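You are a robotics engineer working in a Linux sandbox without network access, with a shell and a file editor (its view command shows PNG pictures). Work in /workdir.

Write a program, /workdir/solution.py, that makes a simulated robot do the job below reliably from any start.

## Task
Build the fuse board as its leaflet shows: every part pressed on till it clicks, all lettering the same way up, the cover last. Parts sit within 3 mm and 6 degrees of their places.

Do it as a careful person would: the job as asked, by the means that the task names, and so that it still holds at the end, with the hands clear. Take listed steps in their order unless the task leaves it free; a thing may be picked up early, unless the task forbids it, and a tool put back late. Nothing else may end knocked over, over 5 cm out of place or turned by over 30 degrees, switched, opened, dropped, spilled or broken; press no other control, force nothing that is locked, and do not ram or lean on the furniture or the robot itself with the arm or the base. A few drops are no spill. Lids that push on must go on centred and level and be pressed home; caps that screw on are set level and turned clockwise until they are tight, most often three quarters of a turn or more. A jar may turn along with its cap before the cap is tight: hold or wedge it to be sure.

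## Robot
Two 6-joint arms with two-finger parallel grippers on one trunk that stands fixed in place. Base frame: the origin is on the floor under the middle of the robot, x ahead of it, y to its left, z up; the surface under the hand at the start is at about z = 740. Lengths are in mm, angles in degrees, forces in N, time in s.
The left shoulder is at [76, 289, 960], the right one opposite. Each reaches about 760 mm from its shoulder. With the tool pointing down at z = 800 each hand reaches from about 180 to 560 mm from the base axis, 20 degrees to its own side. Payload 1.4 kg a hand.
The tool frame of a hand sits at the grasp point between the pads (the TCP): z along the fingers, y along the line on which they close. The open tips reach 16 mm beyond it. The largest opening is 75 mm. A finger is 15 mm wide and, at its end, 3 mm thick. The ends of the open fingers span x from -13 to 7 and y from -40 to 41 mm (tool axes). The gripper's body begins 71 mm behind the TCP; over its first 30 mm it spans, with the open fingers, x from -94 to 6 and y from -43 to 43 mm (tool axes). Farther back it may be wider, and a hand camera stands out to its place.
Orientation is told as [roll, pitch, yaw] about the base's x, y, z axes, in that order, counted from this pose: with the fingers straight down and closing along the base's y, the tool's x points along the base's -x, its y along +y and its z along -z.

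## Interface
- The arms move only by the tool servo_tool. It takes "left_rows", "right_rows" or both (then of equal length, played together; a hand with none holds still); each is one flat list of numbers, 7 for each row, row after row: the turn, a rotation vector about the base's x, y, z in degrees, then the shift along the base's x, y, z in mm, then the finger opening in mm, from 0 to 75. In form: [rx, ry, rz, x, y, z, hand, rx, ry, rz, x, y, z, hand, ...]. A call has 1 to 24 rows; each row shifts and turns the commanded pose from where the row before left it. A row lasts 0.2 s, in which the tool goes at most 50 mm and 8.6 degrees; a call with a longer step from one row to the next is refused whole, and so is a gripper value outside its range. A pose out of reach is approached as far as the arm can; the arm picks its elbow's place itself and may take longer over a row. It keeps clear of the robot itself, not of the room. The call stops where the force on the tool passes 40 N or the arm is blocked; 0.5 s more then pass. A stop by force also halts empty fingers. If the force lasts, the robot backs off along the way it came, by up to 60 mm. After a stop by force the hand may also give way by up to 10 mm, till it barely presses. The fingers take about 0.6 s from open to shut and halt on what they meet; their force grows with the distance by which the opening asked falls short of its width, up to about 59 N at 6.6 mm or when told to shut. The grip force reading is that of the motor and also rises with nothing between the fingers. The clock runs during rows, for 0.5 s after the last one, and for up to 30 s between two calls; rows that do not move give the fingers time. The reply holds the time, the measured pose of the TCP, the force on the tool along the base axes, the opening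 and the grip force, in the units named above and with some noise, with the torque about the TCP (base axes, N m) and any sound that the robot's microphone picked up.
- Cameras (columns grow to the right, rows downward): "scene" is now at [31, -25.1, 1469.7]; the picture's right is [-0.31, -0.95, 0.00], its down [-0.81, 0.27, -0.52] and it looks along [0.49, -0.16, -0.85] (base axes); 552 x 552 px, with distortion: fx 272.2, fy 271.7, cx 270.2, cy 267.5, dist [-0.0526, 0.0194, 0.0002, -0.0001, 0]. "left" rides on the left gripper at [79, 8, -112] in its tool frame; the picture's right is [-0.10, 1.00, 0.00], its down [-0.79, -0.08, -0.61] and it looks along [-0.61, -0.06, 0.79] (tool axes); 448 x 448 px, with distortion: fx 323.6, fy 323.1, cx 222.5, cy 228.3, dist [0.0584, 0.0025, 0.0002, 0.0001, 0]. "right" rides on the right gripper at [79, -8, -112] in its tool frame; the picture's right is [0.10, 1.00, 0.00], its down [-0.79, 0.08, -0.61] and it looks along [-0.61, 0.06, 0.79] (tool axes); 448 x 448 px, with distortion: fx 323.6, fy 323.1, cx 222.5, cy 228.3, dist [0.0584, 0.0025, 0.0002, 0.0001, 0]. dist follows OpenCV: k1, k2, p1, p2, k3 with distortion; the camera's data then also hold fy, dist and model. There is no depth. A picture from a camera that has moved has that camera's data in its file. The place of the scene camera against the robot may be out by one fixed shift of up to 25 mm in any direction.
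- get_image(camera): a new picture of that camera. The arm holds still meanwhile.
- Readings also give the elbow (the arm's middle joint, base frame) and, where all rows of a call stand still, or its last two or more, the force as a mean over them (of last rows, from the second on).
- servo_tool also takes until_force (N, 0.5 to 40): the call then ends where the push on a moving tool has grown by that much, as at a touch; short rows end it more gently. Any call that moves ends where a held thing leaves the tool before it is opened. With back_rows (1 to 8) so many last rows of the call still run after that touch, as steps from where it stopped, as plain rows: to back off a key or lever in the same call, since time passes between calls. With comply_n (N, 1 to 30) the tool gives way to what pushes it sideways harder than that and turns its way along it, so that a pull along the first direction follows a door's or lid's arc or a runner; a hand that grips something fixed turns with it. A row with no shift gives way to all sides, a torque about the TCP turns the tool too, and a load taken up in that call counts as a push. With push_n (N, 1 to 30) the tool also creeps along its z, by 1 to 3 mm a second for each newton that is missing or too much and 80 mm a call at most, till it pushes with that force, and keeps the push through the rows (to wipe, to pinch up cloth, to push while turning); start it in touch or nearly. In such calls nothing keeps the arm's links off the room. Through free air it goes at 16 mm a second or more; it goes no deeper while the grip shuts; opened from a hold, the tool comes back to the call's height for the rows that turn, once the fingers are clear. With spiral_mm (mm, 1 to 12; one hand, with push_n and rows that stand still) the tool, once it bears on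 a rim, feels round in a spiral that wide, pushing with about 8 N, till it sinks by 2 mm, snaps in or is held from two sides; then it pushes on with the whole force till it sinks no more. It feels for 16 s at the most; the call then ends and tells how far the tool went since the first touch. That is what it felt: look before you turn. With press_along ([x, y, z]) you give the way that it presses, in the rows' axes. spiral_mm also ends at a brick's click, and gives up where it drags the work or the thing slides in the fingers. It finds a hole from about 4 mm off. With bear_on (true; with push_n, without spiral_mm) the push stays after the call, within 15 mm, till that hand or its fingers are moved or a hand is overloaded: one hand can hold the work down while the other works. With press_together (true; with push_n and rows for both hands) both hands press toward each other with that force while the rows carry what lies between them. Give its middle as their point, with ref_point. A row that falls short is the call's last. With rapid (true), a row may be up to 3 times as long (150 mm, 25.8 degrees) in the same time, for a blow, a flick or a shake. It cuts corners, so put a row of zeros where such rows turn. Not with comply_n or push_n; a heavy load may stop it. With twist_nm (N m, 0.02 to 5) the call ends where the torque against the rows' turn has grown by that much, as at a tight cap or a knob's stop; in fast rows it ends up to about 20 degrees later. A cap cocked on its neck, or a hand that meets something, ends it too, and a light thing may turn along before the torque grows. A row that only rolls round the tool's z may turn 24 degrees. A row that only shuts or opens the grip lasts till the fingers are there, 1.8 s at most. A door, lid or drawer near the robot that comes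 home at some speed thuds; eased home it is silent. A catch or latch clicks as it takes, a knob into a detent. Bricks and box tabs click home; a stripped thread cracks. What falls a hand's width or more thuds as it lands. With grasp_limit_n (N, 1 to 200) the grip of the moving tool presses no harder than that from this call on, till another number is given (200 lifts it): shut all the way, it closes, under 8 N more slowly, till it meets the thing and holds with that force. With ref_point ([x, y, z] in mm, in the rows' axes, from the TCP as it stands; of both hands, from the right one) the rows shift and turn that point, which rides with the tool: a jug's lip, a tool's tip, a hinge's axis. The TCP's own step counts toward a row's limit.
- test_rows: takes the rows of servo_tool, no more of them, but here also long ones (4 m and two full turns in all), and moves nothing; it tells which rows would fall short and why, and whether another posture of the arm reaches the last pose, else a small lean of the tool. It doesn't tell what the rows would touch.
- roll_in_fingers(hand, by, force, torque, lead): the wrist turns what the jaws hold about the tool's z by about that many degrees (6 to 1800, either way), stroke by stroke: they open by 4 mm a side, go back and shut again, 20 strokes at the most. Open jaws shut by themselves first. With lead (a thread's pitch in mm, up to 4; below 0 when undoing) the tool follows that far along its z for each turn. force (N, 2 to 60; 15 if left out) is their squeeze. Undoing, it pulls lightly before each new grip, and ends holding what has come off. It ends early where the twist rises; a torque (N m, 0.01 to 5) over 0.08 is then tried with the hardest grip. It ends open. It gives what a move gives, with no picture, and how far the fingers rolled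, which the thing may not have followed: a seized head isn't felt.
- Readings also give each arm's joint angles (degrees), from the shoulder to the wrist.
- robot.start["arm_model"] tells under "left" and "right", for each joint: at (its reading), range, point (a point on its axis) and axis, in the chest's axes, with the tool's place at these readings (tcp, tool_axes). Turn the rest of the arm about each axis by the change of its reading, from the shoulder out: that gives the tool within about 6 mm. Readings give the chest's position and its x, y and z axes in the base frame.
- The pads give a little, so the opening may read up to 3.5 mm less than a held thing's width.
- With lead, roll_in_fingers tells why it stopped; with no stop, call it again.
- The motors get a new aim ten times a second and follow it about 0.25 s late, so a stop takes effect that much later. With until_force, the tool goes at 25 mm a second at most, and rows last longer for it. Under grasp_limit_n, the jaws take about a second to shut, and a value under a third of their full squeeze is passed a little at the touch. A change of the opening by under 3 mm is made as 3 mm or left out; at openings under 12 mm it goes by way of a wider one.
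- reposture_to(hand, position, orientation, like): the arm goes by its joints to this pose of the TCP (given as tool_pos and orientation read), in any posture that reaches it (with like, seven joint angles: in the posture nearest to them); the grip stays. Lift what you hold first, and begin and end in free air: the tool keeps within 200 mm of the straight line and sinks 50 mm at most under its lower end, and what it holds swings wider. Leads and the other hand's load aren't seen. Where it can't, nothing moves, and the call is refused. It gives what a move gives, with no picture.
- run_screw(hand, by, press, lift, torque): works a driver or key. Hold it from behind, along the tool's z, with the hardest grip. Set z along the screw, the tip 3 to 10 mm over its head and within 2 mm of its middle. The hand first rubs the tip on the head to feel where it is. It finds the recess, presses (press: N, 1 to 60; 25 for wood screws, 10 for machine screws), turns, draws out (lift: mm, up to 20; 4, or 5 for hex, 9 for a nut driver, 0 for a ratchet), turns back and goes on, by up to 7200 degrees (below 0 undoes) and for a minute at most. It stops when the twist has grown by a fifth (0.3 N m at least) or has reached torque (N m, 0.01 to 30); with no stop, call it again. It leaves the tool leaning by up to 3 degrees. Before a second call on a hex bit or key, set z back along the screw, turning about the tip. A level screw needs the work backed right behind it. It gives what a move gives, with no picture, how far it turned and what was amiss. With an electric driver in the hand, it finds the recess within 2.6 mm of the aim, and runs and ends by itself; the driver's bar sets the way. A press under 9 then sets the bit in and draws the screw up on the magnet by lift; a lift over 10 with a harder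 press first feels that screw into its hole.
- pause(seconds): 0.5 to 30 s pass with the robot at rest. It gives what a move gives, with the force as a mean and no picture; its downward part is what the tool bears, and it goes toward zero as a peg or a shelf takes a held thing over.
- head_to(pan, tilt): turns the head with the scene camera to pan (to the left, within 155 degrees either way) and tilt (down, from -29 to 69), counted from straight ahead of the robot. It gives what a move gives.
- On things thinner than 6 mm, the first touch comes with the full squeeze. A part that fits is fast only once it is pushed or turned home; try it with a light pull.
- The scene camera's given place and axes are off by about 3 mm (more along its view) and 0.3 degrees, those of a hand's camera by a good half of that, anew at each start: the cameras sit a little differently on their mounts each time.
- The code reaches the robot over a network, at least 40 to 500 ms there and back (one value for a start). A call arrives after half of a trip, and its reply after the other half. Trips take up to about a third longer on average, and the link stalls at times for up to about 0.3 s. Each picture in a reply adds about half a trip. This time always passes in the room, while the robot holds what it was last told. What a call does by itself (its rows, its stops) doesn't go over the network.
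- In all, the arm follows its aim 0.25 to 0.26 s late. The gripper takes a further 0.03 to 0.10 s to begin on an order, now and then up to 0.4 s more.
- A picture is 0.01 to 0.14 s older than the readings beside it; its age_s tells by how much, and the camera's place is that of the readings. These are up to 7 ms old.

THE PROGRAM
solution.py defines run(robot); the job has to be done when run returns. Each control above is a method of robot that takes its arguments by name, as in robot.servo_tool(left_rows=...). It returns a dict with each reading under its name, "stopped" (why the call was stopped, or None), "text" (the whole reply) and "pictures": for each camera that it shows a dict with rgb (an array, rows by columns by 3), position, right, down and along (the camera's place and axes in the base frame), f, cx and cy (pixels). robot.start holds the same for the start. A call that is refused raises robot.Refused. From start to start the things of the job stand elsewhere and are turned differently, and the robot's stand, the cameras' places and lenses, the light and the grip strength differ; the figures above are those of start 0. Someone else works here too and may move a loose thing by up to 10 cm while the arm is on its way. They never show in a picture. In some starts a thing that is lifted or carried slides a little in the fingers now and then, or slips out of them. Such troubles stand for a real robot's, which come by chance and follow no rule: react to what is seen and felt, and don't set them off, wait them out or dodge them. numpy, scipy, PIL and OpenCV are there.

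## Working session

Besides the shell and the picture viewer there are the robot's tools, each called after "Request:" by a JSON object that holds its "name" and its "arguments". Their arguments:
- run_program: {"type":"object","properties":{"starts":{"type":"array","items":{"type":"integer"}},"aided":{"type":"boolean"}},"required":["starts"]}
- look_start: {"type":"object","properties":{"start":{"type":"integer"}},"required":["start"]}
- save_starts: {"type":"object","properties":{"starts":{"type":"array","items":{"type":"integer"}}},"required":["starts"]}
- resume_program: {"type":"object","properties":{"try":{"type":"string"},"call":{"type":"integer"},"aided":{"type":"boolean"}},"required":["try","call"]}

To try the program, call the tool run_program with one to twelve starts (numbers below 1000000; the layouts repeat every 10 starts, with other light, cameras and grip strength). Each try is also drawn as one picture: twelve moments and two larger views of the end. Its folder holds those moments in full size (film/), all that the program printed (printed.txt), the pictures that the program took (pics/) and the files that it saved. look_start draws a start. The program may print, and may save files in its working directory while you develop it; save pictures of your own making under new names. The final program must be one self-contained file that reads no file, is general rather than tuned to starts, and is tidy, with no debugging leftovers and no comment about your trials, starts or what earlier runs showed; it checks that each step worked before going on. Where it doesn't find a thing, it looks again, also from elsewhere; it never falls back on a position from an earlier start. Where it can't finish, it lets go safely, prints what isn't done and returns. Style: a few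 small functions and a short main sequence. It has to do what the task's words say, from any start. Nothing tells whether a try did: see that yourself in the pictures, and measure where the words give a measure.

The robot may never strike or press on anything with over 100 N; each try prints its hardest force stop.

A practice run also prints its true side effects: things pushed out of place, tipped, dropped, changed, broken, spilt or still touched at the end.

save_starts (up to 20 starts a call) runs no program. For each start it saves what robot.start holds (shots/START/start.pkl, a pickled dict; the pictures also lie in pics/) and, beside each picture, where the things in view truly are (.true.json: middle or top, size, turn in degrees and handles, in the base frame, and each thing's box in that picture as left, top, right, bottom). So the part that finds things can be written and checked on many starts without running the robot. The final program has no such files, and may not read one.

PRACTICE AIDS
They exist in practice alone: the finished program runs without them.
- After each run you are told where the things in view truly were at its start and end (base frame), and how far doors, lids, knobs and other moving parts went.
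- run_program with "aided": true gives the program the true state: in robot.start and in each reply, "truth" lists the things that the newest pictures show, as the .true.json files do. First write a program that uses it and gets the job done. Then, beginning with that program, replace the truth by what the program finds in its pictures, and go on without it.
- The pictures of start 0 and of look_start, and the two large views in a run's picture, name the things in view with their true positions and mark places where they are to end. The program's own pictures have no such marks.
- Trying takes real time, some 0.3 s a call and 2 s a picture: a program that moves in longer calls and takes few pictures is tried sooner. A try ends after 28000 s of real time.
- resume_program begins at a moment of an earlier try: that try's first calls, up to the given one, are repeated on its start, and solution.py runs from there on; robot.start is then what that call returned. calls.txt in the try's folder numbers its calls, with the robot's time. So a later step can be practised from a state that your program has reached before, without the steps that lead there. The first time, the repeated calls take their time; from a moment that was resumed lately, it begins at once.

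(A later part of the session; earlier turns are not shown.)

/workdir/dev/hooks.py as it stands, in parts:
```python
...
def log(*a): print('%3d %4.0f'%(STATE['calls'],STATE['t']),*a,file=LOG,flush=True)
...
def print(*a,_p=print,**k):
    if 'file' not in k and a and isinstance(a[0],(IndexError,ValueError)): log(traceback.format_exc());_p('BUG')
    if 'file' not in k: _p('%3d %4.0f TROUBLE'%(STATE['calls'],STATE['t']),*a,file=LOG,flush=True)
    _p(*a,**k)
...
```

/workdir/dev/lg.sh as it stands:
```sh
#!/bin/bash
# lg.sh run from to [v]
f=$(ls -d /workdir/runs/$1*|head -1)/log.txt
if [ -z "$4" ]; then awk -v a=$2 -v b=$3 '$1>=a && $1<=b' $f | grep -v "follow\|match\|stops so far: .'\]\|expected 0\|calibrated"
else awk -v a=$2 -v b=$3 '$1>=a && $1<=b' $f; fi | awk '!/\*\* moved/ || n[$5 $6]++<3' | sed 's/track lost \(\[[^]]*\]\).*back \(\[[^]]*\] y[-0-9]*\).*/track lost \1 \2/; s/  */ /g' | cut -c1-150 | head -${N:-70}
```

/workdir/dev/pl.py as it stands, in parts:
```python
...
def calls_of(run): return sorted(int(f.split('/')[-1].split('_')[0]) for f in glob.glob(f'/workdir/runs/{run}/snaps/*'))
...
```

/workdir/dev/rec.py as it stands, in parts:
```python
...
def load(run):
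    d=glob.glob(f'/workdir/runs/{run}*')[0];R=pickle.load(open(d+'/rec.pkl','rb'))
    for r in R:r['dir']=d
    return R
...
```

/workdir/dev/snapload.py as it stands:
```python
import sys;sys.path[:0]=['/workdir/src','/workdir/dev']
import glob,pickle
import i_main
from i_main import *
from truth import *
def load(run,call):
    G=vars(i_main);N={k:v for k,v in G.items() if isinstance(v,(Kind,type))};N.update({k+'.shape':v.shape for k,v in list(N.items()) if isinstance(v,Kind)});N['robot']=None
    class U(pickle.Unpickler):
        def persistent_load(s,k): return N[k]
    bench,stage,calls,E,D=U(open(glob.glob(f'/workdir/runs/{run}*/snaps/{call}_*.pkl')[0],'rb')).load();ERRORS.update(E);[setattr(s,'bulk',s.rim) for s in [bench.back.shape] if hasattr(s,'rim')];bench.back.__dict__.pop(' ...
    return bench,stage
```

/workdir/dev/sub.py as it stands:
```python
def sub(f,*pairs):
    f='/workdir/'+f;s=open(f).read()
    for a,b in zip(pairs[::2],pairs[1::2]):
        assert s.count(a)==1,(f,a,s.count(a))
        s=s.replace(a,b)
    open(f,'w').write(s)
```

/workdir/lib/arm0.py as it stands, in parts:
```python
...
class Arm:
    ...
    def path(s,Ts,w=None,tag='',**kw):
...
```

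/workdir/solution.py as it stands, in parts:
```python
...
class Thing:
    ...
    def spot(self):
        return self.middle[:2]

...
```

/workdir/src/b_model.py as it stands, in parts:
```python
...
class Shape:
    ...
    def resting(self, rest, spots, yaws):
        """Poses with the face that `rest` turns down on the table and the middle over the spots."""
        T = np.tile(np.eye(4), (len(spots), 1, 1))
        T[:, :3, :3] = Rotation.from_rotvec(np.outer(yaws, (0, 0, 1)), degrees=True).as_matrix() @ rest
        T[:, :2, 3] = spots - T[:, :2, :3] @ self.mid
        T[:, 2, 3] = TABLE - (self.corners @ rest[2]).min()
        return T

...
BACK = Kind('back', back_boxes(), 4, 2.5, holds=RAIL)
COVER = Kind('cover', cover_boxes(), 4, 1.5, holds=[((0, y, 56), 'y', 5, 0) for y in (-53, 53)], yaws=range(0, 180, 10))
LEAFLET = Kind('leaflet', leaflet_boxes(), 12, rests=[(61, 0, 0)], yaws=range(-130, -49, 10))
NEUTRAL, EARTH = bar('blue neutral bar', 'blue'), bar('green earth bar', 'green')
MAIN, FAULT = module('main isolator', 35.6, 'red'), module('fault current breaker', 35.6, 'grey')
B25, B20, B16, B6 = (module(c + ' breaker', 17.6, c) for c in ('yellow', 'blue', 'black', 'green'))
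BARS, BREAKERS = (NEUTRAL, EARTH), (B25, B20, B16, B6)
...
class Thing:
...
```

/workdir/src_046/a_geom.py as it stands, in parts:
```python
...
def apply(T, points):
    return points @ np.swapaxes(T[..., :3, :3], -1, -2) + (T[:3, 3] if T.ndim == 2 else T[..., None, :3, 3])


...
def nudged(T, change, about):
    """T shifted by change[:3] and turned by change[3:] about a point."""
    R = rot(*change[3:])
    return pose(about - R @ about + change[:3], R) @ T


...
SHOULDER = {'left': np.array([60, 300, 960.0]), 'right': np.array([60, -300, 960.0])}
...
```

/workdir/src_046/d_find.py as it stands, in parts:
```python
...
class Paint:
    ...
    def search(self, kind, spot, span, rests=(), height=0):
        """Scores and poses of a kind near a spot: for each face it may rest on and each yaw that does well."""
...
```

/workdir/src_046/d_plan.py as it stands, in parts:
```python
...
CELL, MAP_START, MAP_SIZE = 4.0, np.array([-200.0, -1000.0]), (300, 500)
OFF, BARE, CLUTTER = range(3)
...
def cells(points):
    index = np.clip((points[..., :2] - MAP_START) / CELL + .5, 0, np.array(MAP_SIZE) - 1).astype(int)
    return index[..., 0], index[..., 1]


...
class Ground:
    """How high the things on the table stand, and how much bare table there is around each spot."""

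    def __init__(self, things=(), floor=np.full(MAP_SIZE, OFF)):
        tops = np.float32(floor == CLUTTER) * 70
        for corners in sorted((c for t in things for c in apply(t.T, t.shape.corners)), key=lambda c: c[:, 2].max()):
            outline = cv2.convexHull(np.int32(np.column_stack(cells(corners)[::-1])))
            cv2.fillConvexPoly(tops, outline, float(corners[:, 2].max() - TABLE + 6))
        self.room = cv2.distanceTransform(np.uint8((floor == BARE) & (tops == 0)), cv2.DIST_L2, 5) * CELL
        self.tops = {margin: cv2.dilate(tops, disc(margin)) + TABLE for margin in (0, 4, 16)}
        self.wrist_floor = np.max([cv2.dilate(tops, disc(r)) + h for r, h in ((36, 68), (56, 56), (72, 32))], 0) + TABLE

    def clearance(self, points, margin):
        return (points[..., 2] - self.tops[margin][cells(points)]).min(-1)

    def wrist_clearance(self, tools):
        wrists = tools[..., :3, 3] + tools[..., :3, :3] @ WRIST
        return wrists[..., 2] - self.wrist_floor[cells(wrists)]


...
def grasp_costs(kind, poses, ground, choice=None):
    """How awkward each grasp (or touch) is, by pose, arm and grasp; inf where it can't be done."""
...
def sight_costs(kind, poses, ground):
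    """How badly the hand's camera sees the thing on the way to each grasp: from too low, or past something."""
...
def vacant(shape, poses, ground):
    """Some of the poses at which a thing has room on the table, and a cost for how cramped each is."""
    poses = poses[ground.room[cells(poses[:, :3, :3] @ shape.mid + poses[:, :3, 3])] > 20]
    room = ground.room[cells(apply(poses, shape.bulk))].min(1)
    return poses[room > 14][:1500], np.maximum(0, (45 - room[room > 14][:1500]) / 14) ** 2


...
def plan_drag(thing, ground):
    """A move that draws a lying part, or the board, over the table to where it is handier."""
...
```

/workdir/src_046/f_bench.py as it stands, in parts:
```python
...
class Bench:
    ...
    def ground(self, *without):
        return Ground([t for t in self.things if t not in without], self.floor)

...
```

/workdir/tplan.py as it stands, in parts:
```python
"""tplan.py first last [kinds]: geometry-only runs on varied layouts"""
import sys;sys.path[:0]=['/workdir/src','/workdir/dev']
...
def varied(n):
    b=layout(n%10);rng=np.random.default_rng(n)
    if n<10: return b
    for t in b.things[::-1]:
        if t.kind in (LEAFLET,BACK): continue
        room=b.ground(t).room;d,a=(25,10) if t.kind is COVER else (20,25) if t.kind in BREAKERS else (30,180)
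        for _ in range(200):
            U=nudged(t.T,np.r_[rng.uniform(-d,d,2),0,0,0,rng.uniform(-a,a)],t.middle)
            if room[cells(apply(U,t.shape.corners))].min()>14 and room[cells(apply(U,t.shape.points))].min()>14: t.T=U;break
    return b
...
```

View /workdir/m.png

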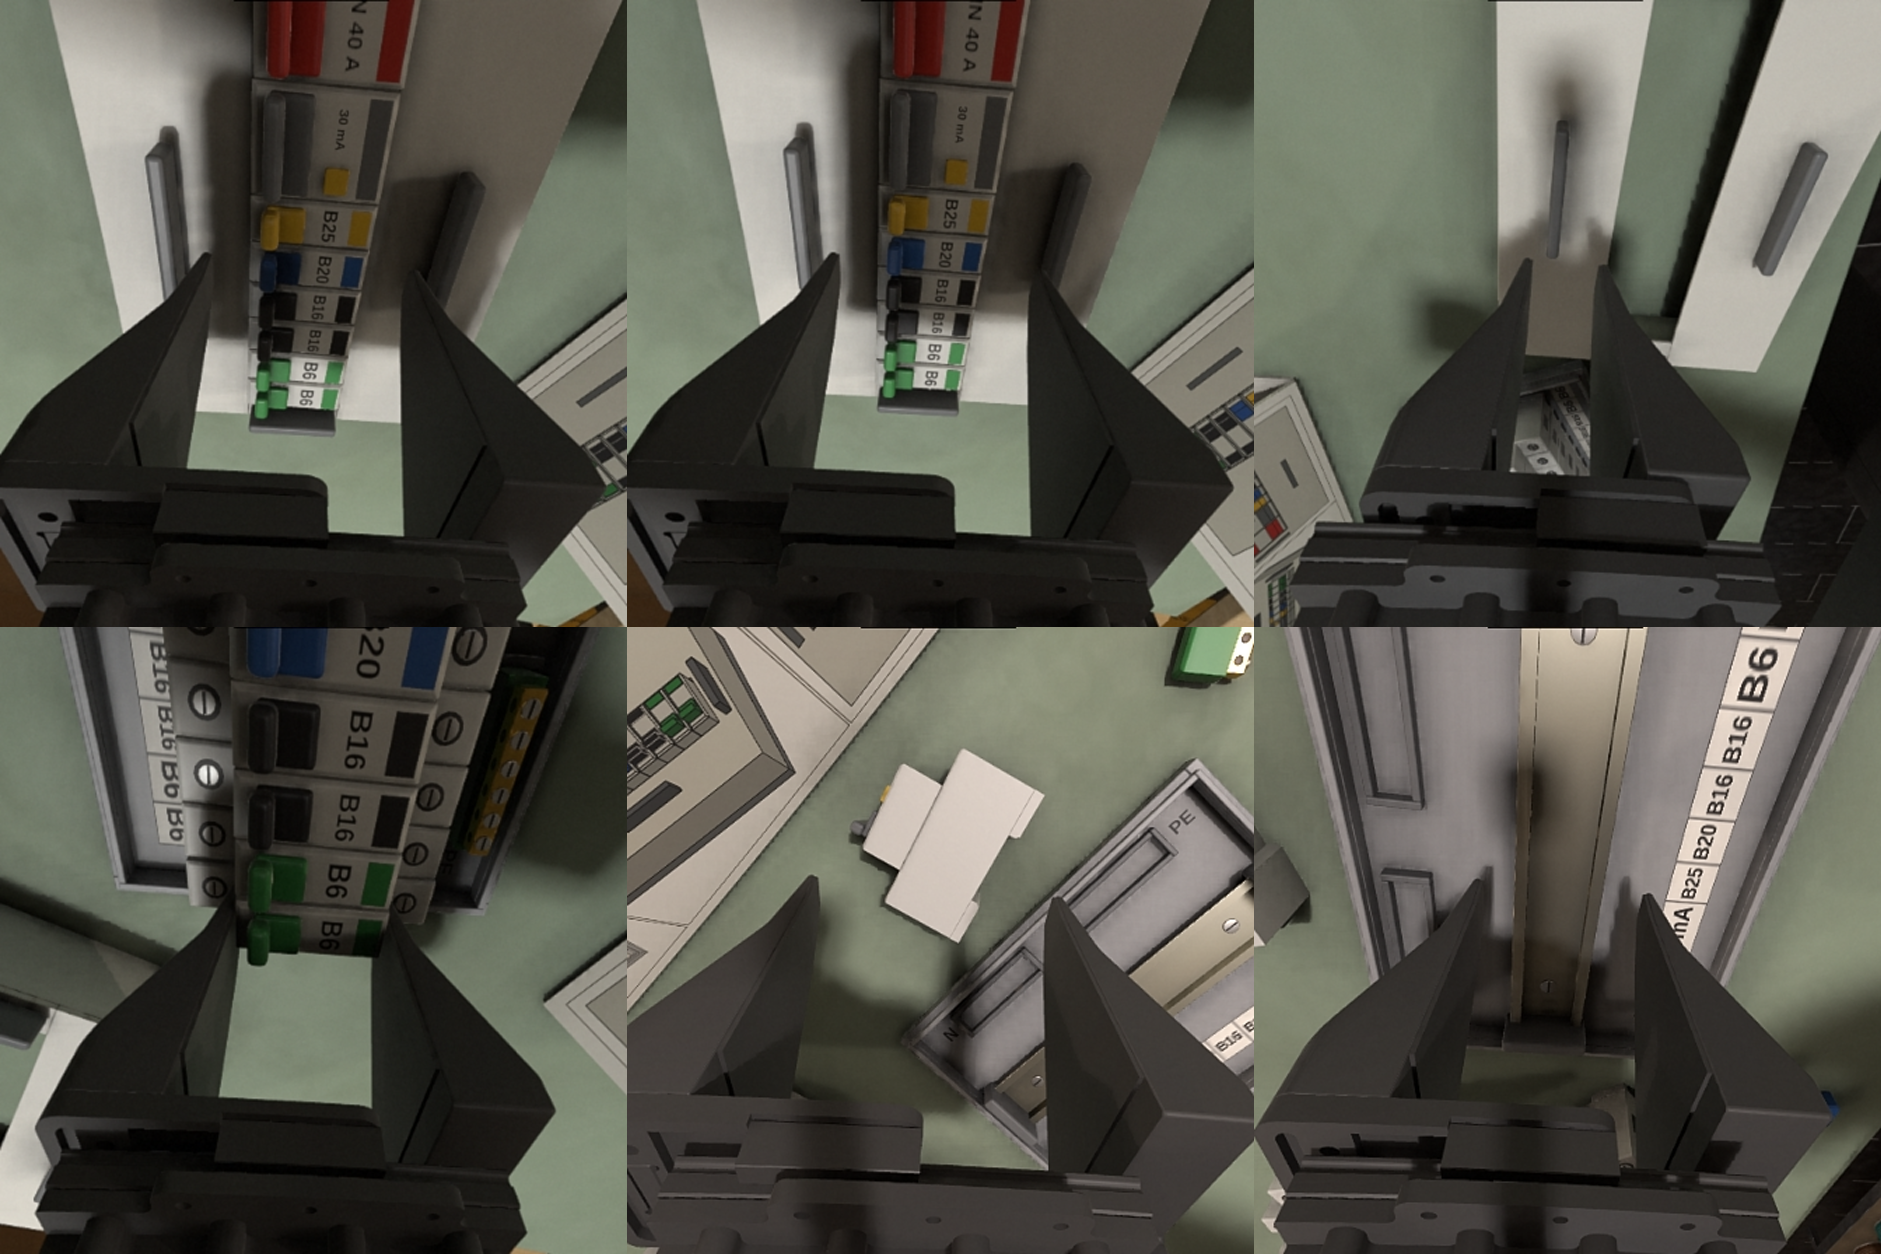

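```bash
cd /workdir; cat > dev/forces.py <<'E'
import glob,re,sys
for pat in sys.argv[1:]:
  for f in sorted(glob.glob(f'/workdir/runs/{pat}*/log.txt')):
    L=open(f).read().split('\n');out=[];name=''
    for i,l in enumerate(L):
        if ' INSERT ' in l: name=l.split('INSERT ')[1][:2]
        if ' PRESS ' in l: name='P'+l.split('PRESS ')[1][:2]
        if "heard: snap" in l:
            n=0;j=i-1
            while 'follow 1 ' in L[j] or '!!' in L[j]: n+='follow 1 ' in L[j];j-=1
            nxt=[x for x in L[i+1:i+5] if 'follow' in x]
            F=re.search(r'F \[(.*)\]',nxt[0]).group(1).split(',')[2].strip() if nxt else '?'
            out.append('%s%d/%.0f%s'%(name,9+3*n if nxt and 'follow 1 ' in nxt[0] else 0,float(F),'!' if 'stopped' in l else ''))
    print(f.split('/')[-2][4:],' '.join(out))
E
python3 dev/forces.py 045 052; N=30 dev/lg.sh 052_start197 372 392 v
```

```text
start80 bl21/25 gr21/23 ma21/23 fa27/27 ye15/19 bl18/22 bl15/20 bl0/-4 bl27/28 gr21/24 gr24/25 Pco21/27
start81 bl21/23 gr15/18 ma27/27 fa24/24 fa0/-4 ye18/18 bl18/19 bl21/23 bl15/17 gr21/22 gr21/22 Pco24/25
start82 bl15/17 gr15/16 ma21/21 fa21/22 fa0/-4 ye18/21 bl18/20 bl24/26 bl21/24 gr18/19 gr24/26 Pco21/24
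start83 bl33/26 gr24/24 ma27/26 fa24/21 ye24/24 bl24/24 bl27/26 bl21/23 gr27/28 gr21/22 Pco30/29
start84 bl15/17 gr21/22 ma21/21 fa21/21 fa0/-4 ye15/14 bl18/18 bl18/21 bl15/18 gr21/22 gr12/16 Pco27/28
start85 bl24/24 gr18/21 ma18/19 fa27/24 ye18/19 bl18/19 bl18/17 bl27/26 gr24/26 gr21/24 Pco18/20
start86 bl9/14 gr12/15 ma15/19 fa21/22 ye18/20 ye0/-4 bl15/19 bl24/26 bl18/20 gr24/27 gr27/26 Pco21/22
start87 bl24/25 gr12/15 ma21/21 fa30/26 ye18/20 bl15/16 bl12/15 bl27/27 gr15/17 gr15/17 Pco18/22
start88 bl9/14 gr18/22 ma27/26 fa21/21 ye24/24 bl24/24 bl18/21 bl18/18 gr21/24 gr18/20 Pco21/22
start89 
start90 bl21/23 gr24/24 ma21/23 fa24/24 fa0/-4 ye9/13 bl18/20 bl18/20 bl15/19 gr15/18 gr27/28 Pco24/26
start91 bl21/22 gr18/20 ma24/23 fa24/23 ye18/20 bl30/29 bl15/18 bl15/17 gr24/23 gr18/19 Pco27/27
start105 bl12/14 gr9/12 ma27/29 fa21/24 ye15/18 bl15/19 bl18/19 bl24/24 gr24/26 gr18/18 Pco24/26
start110 bl18/19 gr18/18 ma21/24 fa21/21 ye12/16 bl24/25 bl21/25 bl24/25 gr21/23 gr27/28 Pco15/22
start114 bl21/24 gr12/18 ma21/20 fa27/26 ye21/22 bl21/23 bl21/24 bl15/20 gr27/27 gr24/24 Pco18/21
start116 bl9/12 gr18/21 ma18/20 fa24/25 fa0/-3 ye21/23 ye0/-4 bl30/28 bl18/18 bl9/13 gr15/18 gr27/28 Pco12/17
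start119 bl21/23 gr12/16 ma21/22 fa27/26 ye30/28 bl24/24 bl27/26 bl15/16 gr27/25 gr9/13 Pco21/23
start150 bl24/26 gr15/16 ma24/26 fa18/18 ye21/24 bl24/27 bl21/22 bl21/23 gr15/19 gr18/20 Pco18/22
start161 bl18/21 gr18/20 ma27/26 fa27/26 ye21/21 bl12/14 bl24/23 bl0/-4 bl30/29 gr24/24 gr18/20 Pco18/22
start195 bl24/24 gr12/15 ma27/28 fa24/24 ye18/20 bl18/21 bl12/15 bl15/19 gr27/28 gr30/30 Pco15/18
start197 bl21/24 gr24/24 ma24/22 fa24/0! ye27/28 bl18/21 bl18/21 bl21/22 gr27/27 gr21/24 Pco18/20
start204 bl18/21 gr12/15 ma27/26 fa21/20 ye27/26 ye0/-5 bl24/26 bl24/25 bl12/16 gr9/21 gr15/17 Pco21/23
start218 bl15/18 gr12/14 ma24/23 fa30/27 fa0/-4 ye15/16 bl33/31 bl0/-4 bl24/26 bl18/19 gr24/24 gr15/17 Pco27/27
start89 bl24/26 gr21/20 ma21/22 fa24/23 ye12/15 bl15/17 bl27/26 bl18/22 gr27/27 gr27/28 Pco30/29
372 834 match fault current breaker 0.43 [ 1.2 0.3 -0.5 0.5 0.3 0.2] pic 372
372 834 match fault current breaker 0.44 [ 1.2 0.4 -0.6 0.5 0.3 0.3] pic 372
372 834 held w 44.9 [0.1 0.3 0.3 0.5 0.1 0.2]
372 834 INSERT fault current breaker q [ 24.1 43.2 82.3 50.4 81.2 -72.4]
374 844 follow 22 1 r fault err [-0.6 -0.6 -8.6] [-0.04 0.82 0.64 -0.71 -0.01 -0.08] F [3.8, 1.0, 0.5]
375 844 match board60 0.65 [-0.3 6.8 0.6 0.3 -0.3 0.4] pic 375
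375 844 match fault current breaker 0.56 [ 0.2 -0.2 -0.7 -0.5 -0.2 0. ] pic 375
375 844 off [13.7 -3. 81.5] [476.0, -163.0] y-80 t t0) fault(-20.9,-3.4,86 y0 t1)
376 847 follow 2 1 r fault err [ 0.5 -0.2 -3.2] [ 0.02 0.28 0.27 -0.46 0.17 -0. ] F [10.7, 3.5, -1.0]
377 849 follow 7 1 r fault err [-0.4 1.6 2.1] [ 0.14 -0.13 -0.3 0.37 -0.19 0.25] F [0.8, -0.2, 1.4]
378 849 match board60 0.67 [ 0.7 0.5 -0.5 0. 0.4 -0.1] pic 378
378 849 match fault current breaker 0.59 [-0.1 0.2 -0. 0. -0. -0.1] pic 378
378 849 off [ 4.5 -0.6 26.6] [476.0, -163.0] y-80 t t0) fault(-29.8,-1.9,31 y0 t1)
379 856 ** moved fuse board back [ 478. -163. 752. -80. 0.] -> [ 480. -160. 752. -81. 0.]
380 857 follow 24 0 r fault err [10.2 0.3 12.2] [-0.11 -1.62 -0.09 -1.02 1.08 -0.24] F [-3.6, -2.6, 5.2]
381 857 match board60 0.65 [ 3.2 3.1 -1.1 -0.2 0.7 -0.5] pic 381
381 857 match fault current breaker 0.52 [ 0.2 0.2 -1. -0.3 -0.4 -0. ] pic 381
381 857 off [-0.7 -0.3 2.1] [480.0, -160.0] y-81 t t0) fault(-35.7,-1.4,6 y1 t2)
382 859 follow 1 0 r fault err [18. 1.7 24. ] [-0.15 -2.54 -1.39 -0.38 1.68 0.1 ] F [4.0, -0.6, 11.7]
383 860 follow 1 0 r fault err [23.1 3.7 31.3] [-0.14 -3.26 -2.04 -0.14 1.81 -0.14] F [4.9, 0.7, 13.3]
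384 862 follow 1 0 r fault err [28.2 5.8 38.3] [-0.12 -4.06 -2.5 -0.15 2. -0.06] F [3.0, -1.9, 15.5]
385 864 follow 1 0 r fault err [34.3 7.6 45.4] [-0.13 -4.82 -3.1 -0.12 2.31 -0.01] F [-0.4, -1.7, 16.8]
386 865 follow 1 0 r fault err [38.6 9.5 51.1] [-0.1 -5.62 -3.32 -0.18 2.44 0.06] F [3.1, -1.1, 20.3]
387 867 !! servo_tool ['heard: snap', 'stopped in row 5 (right hand): the force on the tool passed its limit at 40 N (the readings are from after the 
388 868 follow 1 0 r fault err [49. 10.4 63.1] [-0.34 -6.98 -4.12 -0.26 3.04 -0.07] F [1.4, 0.8, 0.0]
388 868 let_go [ 474.5 -127.4 813.3] [1.4, 0.8, 0.0]
391 873 follow 4 0 r - err [-0.1 -0.7 -0.4] [-0.05 -0.02 0.14 -0.05 0.05 -0.16] F [0.3, 1.6, -4.3]
391 873 -> True
392 879 follow 21 1 r - err [-0.7 0.7 1.2] [ 0.13 0.05 -0.28 0.5 0.16 0.03] F [3.8, -2.3, 1.5]
```

```bash
cd /workdir; grep -n "heard" runs/052_start218/log.txt | cut -c1-120; grep -B6 -A3 "heard: snap" runs/052_start116/log.txt | awk '$1>=290 && $1<=345' | cut -c1-130 | head -30
```

```text
147:132  311    !! servo_tool ['heard: snap'] None
230:201  464    !! servo_tool ['heard: snap'] None
336:296  666    !! servo_tool ['heard: snap'] None
420:372  830    !! servo_tool ['heard: snap, pop'] None
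423:373  832    !! servo_tool ['heard: snap'] None
459:399  889    !! servo_tool ['heard: snap'] None
529:457 1003    !! servo_tool ['heard: snap, pop'] None
532:458 1005    !! servo_tool ['heard: snap'] None
595:509 1111    !! servo_tool ['heard: snap'] None
660:560 1210    !! servo_tool ['heard: snap'] None
722:611 1318    !! servo_tool ['heard: snap'] None
782:659 1413    !! servo_tool ['heard: snap'] None
833:702 1495    !! servo_tool ['heard: snap'] None
291  657       follow 4 0 r - err [-0.1 -0.4 -2.5] [-0.04  0.16  0.3  -0.36 -0.03 -0.05] F [0.0, -0.8, -3.5]
338  760    off [-0.5 -0.2  1. ] [466.0, -142.0] y-77 t  t0) fault(-37.1,-0.7,6 y0 t1)
339  761       follow 1 0 r fault err [17.1 -0.9 26.2] [-0.24 -2.66 -1.29  0.21  2.69  0.06] F [4.5, 0.5, 12.0]
340  763       follow 1 0 r fault err [22.5  0.5 34.3] [-0.22 -3.47 -1.86  0.39  3.3   0.07] F [1.0, -0.2, 14.3]
341  764       follow 1 0 r fault err [27.9  1.8 42. ] [-0.2  -4.26 -2.37  0.5   3.92  0.17] F [-3.8, -3.8, 15.5]
342  766       follow 1 0 r fault err [33.8  3.3 49.8] [-0.19 -5.19 -2.71  0.49  4.56 -0.22] F [-0.5, -0.5, 19.9]
343  768       follow 1 0 r fault err [39.7  5.1 57.8] [-0.14 -5.98 -3.38  0.76  5.17 -0.09] F [-0.4, -2.3, 22.1]
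344  770    !! servo_tool ['heard: snap, pop'] None
344  770       follow 1 0 r fault err [43.8  6.  62.9] [-0.16 -6.87 -3.25  0.49  5.65 -0.02] F [3.2, -0.5, 25.2]
344  770   let_go [ 452.5 -105.2  808.2] [3.2, -0.5, 25.2]
345  771    !! servo_tool ['heard: snap'] None
```

```bash
cd /workdir; python3 - <<'E'
import glob,re,collections
C=collections.Counter()
for f in sorted(glob.glob('/workdir/runs/04[0145]*/log.txt')+glob.glob('/workdir/runs/052*/log.txt')):
    name='';ev=[]
    def flush():
        if ev: C[(name,' '.join(ev))]+=1
    for l in open(f):
        if ' INSERT ' in l or ' PRESS ' in l or ' PICK ' in l:
            flush();ev=[];name=('P ' if 'PRESS' in l else 'pick ' if 'PICK' in l else '')+re.sub(r'.*(INSERT|PRESS|PICK) ','',l)[:8]
        m=re.search(r"heard: ([^']*)'",l)
        if m: ev.append('['+m.group(1)+']')
    flush()
for k,v in sorted(C.items()): print(v,*k)
E
```

```text
38 P cover (0 [snap]
1 P fault cu [snap]
2 black br [snap, pop] [snap]
75 black br [snap]
1 black br [thud]
1 blue bre [snap, pop, pop] [snap] [snap]
1 blue bre [snap, pop] [snap]
37 blue bre [snap]
2 blue bre [thud]
48 blue neu [snap]
11 fault cu [snap, pop] [snap]
31 fault cu [snap]
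1 fault cu [snap] [pop]
1 fault cu [thud, thud]
1 green br [pop] [snap, snap]
75 green br [snap]
47 green ea [snap]
45 main iso [snap]
1 pick green br [thud]
3 yellow b [snap, pop] [snap]
37 yellow b [snap]
2 yellow b [thud]
```

```bash
cd /workdir; cat > t.py <<'E'
import sys;sys.path[:0]=['/workdir/src','/workdir/dev']
from pl import *
g=Ground((),np.full(MAP_SIZE,BARE))
yaws=np.arange(0,360,15.)
for name,kind,rest in (('main lying',MAIN,1),('main lying2',MAIN,2),('main up',MAIN,0),('breaker up',B6,0),('breaker lying',B6,1),('bar lying',EARTH,1),('bar up',EARTH,0),('cover',COVER,0),('back',BACK,0)):
    line='%14s'%name
    for d in (560,600,630,660,680,700,720,740):
        P=kind.shape.resting(kind.rests[rest],np.tile(SHOULDER['right'][:2]+(d,0),(len(yaws),1)),yaws)
        c=(grasp_costs(kind,P,g)+sight_costs(kind,P,g)).min((1,2));ok=np.isfinite(c)
        dr=sum(np.isfinite(plan_drag(Thing(kind,T),g).cost) for T in P[~ok][::4]);n=len(P[~ok][::4])
        line+='  %d:%3d%%+%d/%d'%(d,100*ok.mean(),dr,n)
    print(line,flush=True)
E
time python3 t.py
```

```text
    main lying  560:100%+0/0  600: 87%+1/1  630: 87%+1/1  660: 79%+2/2  680: 70%+2/2  700: 45%+2/4  720: 29%+0/5  740:  0%+0/6
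   main lying2  560:100%+0/0  600: 87%+1/1  630: 87%+1/1  660: 79%+2/2  680: 70%+2/2  700: 45%+2/4  720: 29%+0/5  740:  0%+0/6
       main up  560:100%+0/0  600:100%+0/0  630:100%+0/0  660:100%+0/0  680:100%+0/0  700: 75%+0/2  720: 58%+0/3  740: 25%+0/5
    breaker up  560:100%+0/0  600:100%+0/0  630:100%+0/0  660:100%+0/0  680:100%+0/0  700: 83%+0/1  720: 66%+0/2  740: 25%+0/5
 breaker lying  560:100%+0/0  600:100%+0/0  630:100%+0/0  660:100%+0/0  680: 75%+2/2  700: 45%+2/4  720: 29%+0/5  740:  0%+0/6
     bar lying  560:100%+0/0  600:100%+0/0  630:100%+0/0  660: 83%+1/1  680: 83%+1/1  700: 50%+2/3  720:  0%+0/6  740:  0%+0/6
        bar up  560:100%+0/0  600:100%+0/0  630:100%+0/0  660: 83%+1/1  680: 83%+1/1  700: 33%+0/4  720:  0%+0/6  740:  0%+0/6
         cover  560: 91%+0/1  600: 33%+0/4  630:  0%+0/6  660:  0%+0/6  680:  0%+0/6  700:  0%+0/6  720:  0%+0/6  740:  0%+0/6
          back  560:  0%+6/6  600:  0%+6/6  630:  0%+6/6  660:  0%+6/6  680:  0%+0/6  700:  0%+0/6  720:  0%+0/6  740:  0%+0/6/workdir/src/d_plan.py:28: RuntimeWarning: overflow encountered in multiply
  self.room = cv2.distanceTransform(np.uint8((floor == BARE) & (tops == 0)), cv2.DIST_L2, 5) * CELL

real	0m37.756s
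user	0m37.693s
sys	0m0.228s
```

```bash
cd /workdir; python3 - <<'E'
import sys;sys.path[:0]=['/workdir/dev']
from sub import sub
sub('tplan.py',"    for t in b.things[::-1]:\n        if t.kind in (LEAFLET,BACK): continue\n","""    if n>=100:
        for t in b.things[::-1]*2:
            if t.kind is LEAFLET: continue
            room=b.ground(t).room;d,a=(50,15) if t.kind is COVER else (35,180) if t.kind is BACK else (45,20) if t.kind in BREAKERS else (70,180)
            for _ in range(300):
                U=nudged(t.T,np.r_[rng.uniform(-d,d,2),0,0,0,rng.uniform(-a,a)],t.middle);m=apply(U,t.shape.mid)
                if min(norm((m-S)[:2]) for S in SHOULDER.values())<680 and room[cells(apply(U,t.shape.bulk))].min()>14 and room[cells(apply(U,t.shape.points))].min()>14: t.T=U;break
        return b
    for t in b.things[::-1]:
        if t.kind in (LEAFLET,BACK): continue
""")
E
nohup python3 tplan.py 100 160 > dev/sim1.txt 2>&1 &
sleep 5; echo started
```

```text
started
```

```bash
cd /workdir; N=28 dev/lg.sh 052_start105 100 135; echo; N=20 dev/lg.sh 052_start114 45 62 v; echo;  N=16 dev/lg.sh 052_start150 290 308 
```

```text
103 243 held w 55.2 [-0.8 0. 1.1 -0.1 0.9 -0. ]
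103 243 PUT [ 543.1 -438.1 740. ] yaw 0
109 257 let_go [ 548.6 -423.8 766.3] [3.1, 1.5, 5.3]
115 268 track lost [] [428.0, -154.0] y109
115 268 PICK blue neutral bar [ 543. -443.3] right x 7.5 lean 8 cost 4
118 275 identify blue neutral bar 0.52 [ 549. -440.2 753.1] off [-0. 0.] yaw 179 up 1.00 ['blue neutra [548.0, -438.0] y-1 t0 z740.0'] pic 118
124 285 held w 55.2 [-0.1 -0.8 -5.5 -0.2 -1.7 -0.1]
124 285 INSERT blue neutral bar q [ 15.9 33.2 112.8 27.1 90.3 -4.5]
124 285 TROUBLE the blue neutral bar is held too low
124 285 PUT [ 543. -443.3 740. ] yaw 0
129 293 let_go [ 544.4 -442.3 763.7] [5.8, -2.7, 7.7]
135 304 track lost [] [428.0, -154.0] y109
135 304 PICK blue neutral bar [ 540.4 -443. ] right x 7.5 lean 8 cost 10

 45 134 identify green breaker 0.74 [466.4 151. 776.3] off [20.6 7. ] yaw -67 up 1.00 ['green lever [467.0, 153.0] y-66 t0 z740.0'] pic 45
 45 134 calibrated l [-0. 0.1 0. -1.1 -1. 0.5 -4.7 3.3 2.6] [466.5 151.1 776.7] tilt 0.4
 46 140 follow 17 1 l - err [-0.1 -0.3 1.5] [-0.06 -0.36 -0.03 0.03 -0.2 -0.16] F [5.0, 3.2, 3.8]
 48 141 track lost [] [369.0, -137.0] y-93
 48 141 PICK back [ 366.1 -140.7] right y 0.0 lean 0 cost 7
 50 149 follow 22 1 r - err [-3.5 2.6 -1.2] [ 0.34 -0.08 0.35 -0.08 -0.67 0.16] F [0.1, -0.8, 2.4]
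 51 149 match back 0.81 [-0.4 4.2 -0.4 0.1 -0.3 0.5] pic 51
 51 149 expected 0.65
 51 149 identify back 0.64 [ 366.1 -136.4 751.4] off [-0. -0.1] yaw -93 up 1.00 ['fuse board [369.0, -137.0] y-93 t0 z740.0'] pic 51
 51 149 calibrated r [-0. 0.1 -0. -1.9 -0.8 -2.5 -8.2 -0.2 2.5] [ 366. -136.6 751.6] tilt 0.2
 52 152 follow 5 1 r - err [ 0.5 -0.8 0.5] [-0.2 -0.06 -0.06 0.11 -0.1 -0.04] F [1.0, -0.6, 2.3]
 53 152 match back 0.13 [ 1.7 -4.8 -4.7 -0.6 -0.4 0.3] pic 53
 53 152 match back 0.14 [ 1.5 -6.3 -4.2 -0.2 -0.7 0.2] pic 53
 53 152 TROUBLE the back is not where it should be
 55 159 follow 22 1 r - err [ 0.1 -3.2 1. ] [ 0.09 0.37 -0.61 0.14 1. 0.05] F [-0.1, -0.5, -3.1]
 57 160 track lost [] [278.0, -146.0] y-92
 57 160 PICK back [ 274.4 -148.3] right y 0.0 lean 0 cost 16
 60 168 follow 24 1 r - err [ 0.1 1. -0.2] [-0.02 0.28 -0.33 0.19 -0.27 0.07] F [0.3, 0.0, 3.5]
 61 168 match back 0.80 [ 0.3 2.9 -0.1 0.3 0.1 0.7] pic 61
 61 168 expected 0.64

290 631 !! servo_tool ['heard: snap'] None
290 631 let_go [ 462.9 -184.6 807.3] [-4.4, -1.1, 25.7]
293 635 -> True
296 641 track lost [] [442.0, -116.0] y110
296 641 PICK fault current breaker [ 589.6 -362.4] right DRAG [-63.6 63.6] lean 20 cost 26
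299 657 identify fault current breaker 0.31 [ 608.1 -376.5 781.7] off [ 19.8 -17. ] yaw -95 up 1.00 ['fault curre [586.0, -358.0] y96 t90 z740.0'] pic
299 657 TROUBLE the fault current breaker is not as expected
302 665 track lost [] [442.0, -116.0] y110
305 670 identify fault current breaker 0.65 [ 586.3 -357.5 759.5] off [ 5.9 -5.7] yaw 71 up -0.00 ['fault curre [586.0, -358.0] y96 t90 z740.0'] pic 3
308 678 track lost [] [442.0, -116.0] y110
308 678 PICK fault current breaker [ 589.4 -357.7] right DRAG [-63.6 63.6] lean 20 cost 24
```

```bash
cd /workdir; cat > dev/slips.py <<'E'
import glob,re,sys
for pat in sys.argv[1:]:
  for f in sorted(glob.glob(f'/workdir/runs/{pat}*/log.txt')):
    L=open(f).read().split('\n');phase='';t0=0
    for i,l in enumerate(L):
        if ' PICK ' in l: name=l.split('PICK ')[1][:9];phase='lift';at=re.search(r'\[[^\]]*\]',l).group(0)
        if ' held w' in l: t0=int(l.split()[1])
        if ' PUT ' in l: phase='put'
        if ' INSERT ' in l: phase='insert'
        if 'TROUBLE' in l and 'left the tool' in l:
            go=[x for x in L[i:i+4] if 'let_go' in x];k=next((j for j in range(i,len(L)) if ' PICK ' in L[j]),i)
            rum=sum('rummage' in x for x in L[i:k])
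            print(f.split('/')[-2],l.split()[0],name,phase,re.search(r'row \d+',l).group(0),'dt',int(l.split()[1])-t0 if phase!='lift' else 0,'from',at,'at',re.search(r'\[[^\]]*\]',go[0]).group(0) if go else '','rum',rum,'next',re.sub(r'\s+',' ',L[k].split('PICK')[-1])[:36])
E
python3 dev/slips.py 038 040 041 044 045 052 | sed 's/  */ /g' | cut -c1-150
```

```text
038_start35 61 back [ 47 lift row 6 dt 0 from [ 471.5 -163.8] at [ 473.7 -158.5 800.5] rum 0 next back [ 478. -163.4] right y 0.0 lea
038_start37 735 cover [ 3 insert row 7 dt 3 from [ 374.5 -421.2] at [ 424. -428.2 916.1] rum 0 next cover [ 430. -453.2] right y 0.0 le
038_start38 85 blue neut put row 1 dt 1 from [262.6 188.3] at [253.7 211.1 786.5] rum 0 next blue neutral bar [262.7 195.3] left
038_start38 671 green bre insert row 1 dt 2 from [332.7 71.2] at [333.1 75.3 840.7] rum 0 next green breaker [341.3 72.4] right y 
040_start57 468 fault cur insert row 6 dt 3 from [ 554.9 -398.1] at [ 560.6 -402.4 922.7] rum 0 next fault current breaker [ 562.1 -453.
040_start57 532 fault cur insert row 6 dt 3 from [ 519.9 -481.1] at [ 524.1 -485.2 923. ] rum 0 next 532 1085 TROUBLE the right arm stopp
041_start61 383 blue brea insert row 7 dt 3 from [345.3 -7.8] at [353.6 -2.1 917.6] rum 0 next blue breaker [355.1 60.6] right z -
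041_start62 428 blue brea put row 6 dt 4 from [588.4 87.1] at [597.9 87.8 935.7] rum 0 next blue breaker [607. 124.8] left y 67
041_start62 528 black bre put row 1 dt 3 from [404.3 15.9] at [407.9 15.1 842.4] rum 0 next black breaker [416.5 4.7] right y 7
041_start62 574 black bre insert row 10 dt 5 from [361.2 -33.2] at [441.1 -95.2 917.5] rum 0 next black breaker [524.1 13. ] left y -
041_start65 391 blue brea put row 1 dt 2 from [498.4 91.3] at [497.7 88.5 842.1] rum 0 next blue breaker [487.5 57.3] left z -1
041_start65 649 green bre put row 10 dt 5 from [545.3 198.1] at [476.7 159.9 832.6] rum 0 next green breaker [503.4 141.6] right y
041_start68 202 main isol put row 8 dt 9 from [ 508.5 -475.2] at [ 445.5 -471.8 857.5] rum 0 next board [ 400.4 -133.9] right y 0.0 l
044_start71 274 main isol put row 24 dt 8 from [378.6 -91.2] at [ 340.9 -120.4 837.7] rum 0 next main isolator [ 344.3 -130.4] right
044_start71 592 green bre lift row 5 dt 0 from [339.1 111.5] at [338.9 107.8 842.2] rum 0 next green breaker [366.6 68.2] right y 
044_start73 383 fault cur insert row 6 dt 4 from [ 336.3 -239.9] at [ 332.5 -237. 915.6] rum 0 next fault current breaker [ 358.6 -224.
044_start73 618 black bre lift row 6 dt 0 from [402.8 -21.4] at [405.3 -14.8 842.4] rum 0 next black breaker [406.1 -9.4] right y 
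045_start81 66 blue neut put row 9 dt 5 from [ 493.3 -414. ] at [ 467.7 -296.5 807.4] rum 0 next blue neutral bar [ 467.3 -338.3] ri
045_start85 279 fault cur put row 7 dt 4 from [ 265.8 -257.6] at [ 276.2 -276.9 869.9] rum 0 next fault current breaker [ 283.9 -275.
045_start85 533 black bre lift row 6 dt 0 from [538.4 7.9] at [540.1 8.4 855. ] rum 0 next black breaker [512.7 37.1] left y 4
045_start90 319 fault cur put row 24 dt 9 from [ 535.4 -300.2] at [ 516.5 -454.6 873.6] rum 0 next fault current breaker [ 572.3 -389.
045_start90 712 cover [ 3 lift row 5 dt 0 from [ 366.5 -429.7] at [ 317.1 -438.2 838.4] rum 0 next cover [ 373.5 -437.2] right y 7.5 l
045_start91 231 main isol lift row 6 dt 0 from [ 535. -516.4] at [ 531.8 -492.9 805.3] rum 0 next main isolator [ 542.5 -519.7] right
045_start91 444 black bre insert row 1 dt 2 from [463.7 -9.7] at [469.2 -10.7 844.3] rum 0 next black breaker [603.2 -44.5] right x
045_start91 601 green bre lift row 5 dt 0 from [339. 108.4] at [341.5 108.6 840.1] rum 0 next green breaker [350. 102.] right y 1
052_start110 407 blue brea lift row 6 dt 0 from [516.6 87.4] at [522.6 84.6 847.5] rum 0 next blue breaker [524.9 87.6] left y -7
052_start204 168 blue neut lift row 6 dt 0 from [378.8 28.6] at [383.7 32.9 807.3] rum 0 next blue neutral bar [388.3 31.6] left 
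052_start204 511 blue brea lift row 6 dt 0 from [497.1 99.8] at [496.9 96. 843. ] rum 0 next blue breaker [496.3 96.9] left y -7
052_start204 712 green bre lift row 6 dt 0 from [291.6 58.8] at [298.7 56.7 841.1] rum 0 next green breaker [466.4 151.8] left y 
052_start218 218 main isol lift row 6 dt 0 from [ 547.8 -507.3] at [ 553. -525.6 834.7] rum 0 next main isolator [ 556. -511.3] right 
052_start218 312 fault cur lift row 5 dt 0 from [ 502.5 -315.1] at [ 494.7 -293.7 804.4] rum 0 next fault current breaker [ 510.5 -313.
```

```bash
cd /workdir; cat > t.py <<'E'
import sys;sys.path[:0]=['/workdir/src','/workdir/dev']
from pl import *
import re
D=[];S=[]
for d in sorted(glob.glob('/workdir/runs/052*')):
    run=d.split('/')[-1];b,_=load(run,calls_of(run)[3]);edge=cv2.distanceTransform(np.uint8(b.floor!=OFF),cv2.DIST_L2,5)*CELL
    line=''
    for l in open(d+'/log.txt'):
        if ' PICK ' in l: name=l.split('PICK ')[1][:2]
        if ' PUT ' in l:
            p=np.array(re.search(r'\[([^\]]*)\]',l).group(1).split(),float);e=edge[cells(p)];line+=' %s%d'%(name,e);D.append(e)
    print(run[4:],line)
print(np.percentile(D,(5,25,50,75)))
E
python3 t.py; cat dev/sim1.txt
```

```text
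start105  ba224 bl160 bl132 bl128 gr48 gr100 ma272 fa72 fa212 bl128 bl152 bl204 gr132 gr112
start110  ba196 bl76 bl92 gr72 gr290 ma84 fa120 fa273 bl65 bl77 bl84 gr77 gr89
start114  ba168 bl316 bl148 bl96 gr100 gr96 ma160 fa116 fa200 bl161 bl161 gr112 gr161
start116  bl124 bl77 gr112 bo203 ma80 ma80 fa84 bl72 bl96 bl84 gr96 gr88
start119  ba212 bl116 bl72 gr116 gr72 ma84 fa97 fa100 bl120 bl140 bl148 gr80 gr80
start150  ba192 bl72 bl92 gr292 gr92 ma76 ma256 fa97 bl92 bl80 bl88 gr80 gr92
start161  bl60 bl80 gr64 gr68 ma72 fa185 bl92 bl112 gr92 gr88
start195  ba272 bl40 bl100 gr116 gr100 ma144 fa100 fa96 ye132 bl132 bl192 bl152 gr132 gr144
start197  ba228 bl63 bl122 bl68 gr115 gr73 ma80 fa112 fa216 bl90 bl91 gr98 gr86
start204  ba184 bl304 ye302 bl44 bl192 gr208 gr140 gr60 ma140 fa116 fa168 ye148 bl156 bl148 bl148 gr112 gr252 gr152 gr132
start218  ba228 bl96 bl104 gr68 gr60 ma144 ma136 fa244 bl124 bl148 bl200 gr140 gr140
start89  ba276 bl64 bl112 gr88 gr88 ma84 fa96 fa88 bl140 bl176 bl196 gr80 gr80
[ 64.  84. 112. 152.]
```

```bash
cd /workdir; python3 - <<'E'
import sys;sys.path[:0]=['/workdir/dev']
from sub import sub
sub('src/d_plan.py',"        self.tops = {margin","        self.inland = cv2.distanceTransform(np.uint8(floor != OFF), cv2.DIST_L2, 5) * CELL\n        self.tops = {margin",
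'''    """Some of the poses at which a thing has room on the table, and a cost for how cramped each is."""
    poses = poses[ground.room[cells(poses[:, :3, :3] @ shape.mid + poses[:, :3, 3])] > 20]
    room = ground.room[cells(apply(poses, shape.bulk))].min(1)
    return poses[room > 14][:1500], np.maximum(0, (45 - room[room > 14][:1500]) / 14) ** 2
''','''    """Some of the poses at which a thing has room on the table, and a cost for being cramped or near its edge."""
    poses = poses[ground.room[cells(poses[:, :3, :3] @ shape.mid + poses[:, :3, 3])] > 20]
    poses = poses[ground.room[cells(apply(poses, shape.bulk))].min(1) > 14][:1500]
    under = cells(apply(poses, shape.bulk))
    return poses, ((45 - ground.room[under].min(1)).clip(0) / 14) ** 2 + ((120 - ground.inland[under].mean(1)).clip(0) / 40) ** 2
''',
'''"""How high the things on the table stand, and how much bare table there is around each spot."""''','''"""How high the things on the table stand, and how far each spot is from them and from the table's edge."""''')
E
python3 build.py; awk 'length>125 {print FILENAME": "FNR": "length}' src/*.py | wc -l; awk 'length>120' src/*.py | wc -l;  python3 - <<'E'
import ast,re,collections
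s=open('/workdir/solution.py').read();T=ast.parse(s)
names=collections.Counter(re.findall(r'[A-Za-z_]\w*',s))
for n in ast.walk(T):
    if isinstance(n,(ast.FunctionDef,ast.ClassDef)) and names[n.name]<2: print('unused def',n.name)
    if isinstance(n,ast.Name) and isinstance(n.ctx,ast.Store) and names[n.id]<2: print('unused name',n.id)
    if isinstance(n,ast.Attribute) and isinstance(n.ctx,ast.Store) and len(re.findall(r'\.'+n.attr+r'\b',s))<2: print('unused attr',n.attr)
    if isinstance(n,ast.FunctionDef) and n.end_lineno-n.lineno>22: print('long',n.name,n.end_lineno-n.lineno)
E
awk 'length>120 {print FILENAME":"FNR": "length}' src/*.py | tr '\n' ' '
```

```text
built 1613 lines
12
31
long search 23
src/a_geom.py:82: 121 src/a_geom.py:128: 122 src/b_model.py:87: 128 src/b_model.py:88: 127 src/b_model.py:121: 121 src/b_model.py:125: 126 src/b_model.py:147: 125 src/b_model.py:184: 157 src/b_model.py:190: 122 src/b_model.py:219: 123 src/b_model.py:220: 121 src/b_model.py:257: 126 src/d_find.py:11: 121 src/d_find.py:35: 123 src/d_find.py:69: 124 src/d_find.py:88: 125 src/d_find.py:127: 123 src/d_find.py:141: 124 src/d_plan.py:45: 128 src/d_plan.py:91: 127 src/d_plan.py:117: 129 src/d_plan.py:190: 122 src/d_plan.py:222: 126 src/e_arm.py:21: 129 src/e_arm.py:54: 123 src/e_arm.py:56: 129 src/f_bench.py:85: 122 src/g_task.py:38: 134 src/g_task.py:125: 122 src/h_fit.py:25: 121 src/h_fit.py:66: 122 
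```

```bash
cd /workdir; ls; cat dev/sim1.txt | tail -80; ps aux | grep tplan | head; wc -l src/*
```

```text
build.py
crop.py
dev
kin0.py
lib
m.png
m2.png
mont.py
pics
runs
shots
solution.py
src
src_036
src_038
src_039
src_041
src_046
start0
state.pkl
t.py
t2.py
tools_list.py
tplan.py
agent    10772  0.0  0.0   4320  2664 ?        S    10:11   0:00 grep tplan
  131 src/a_geom.py
  257 src/b_model.py
  200 src/c_vision.py
  144 src/d_find.py
  227 src/d_plan.py
  161 src/e_arm.py
  178 src/f_bench.py
  127 src/g_task.py
   87 src/h_fit.py
   92 src/i_main.py
 1604 total
```

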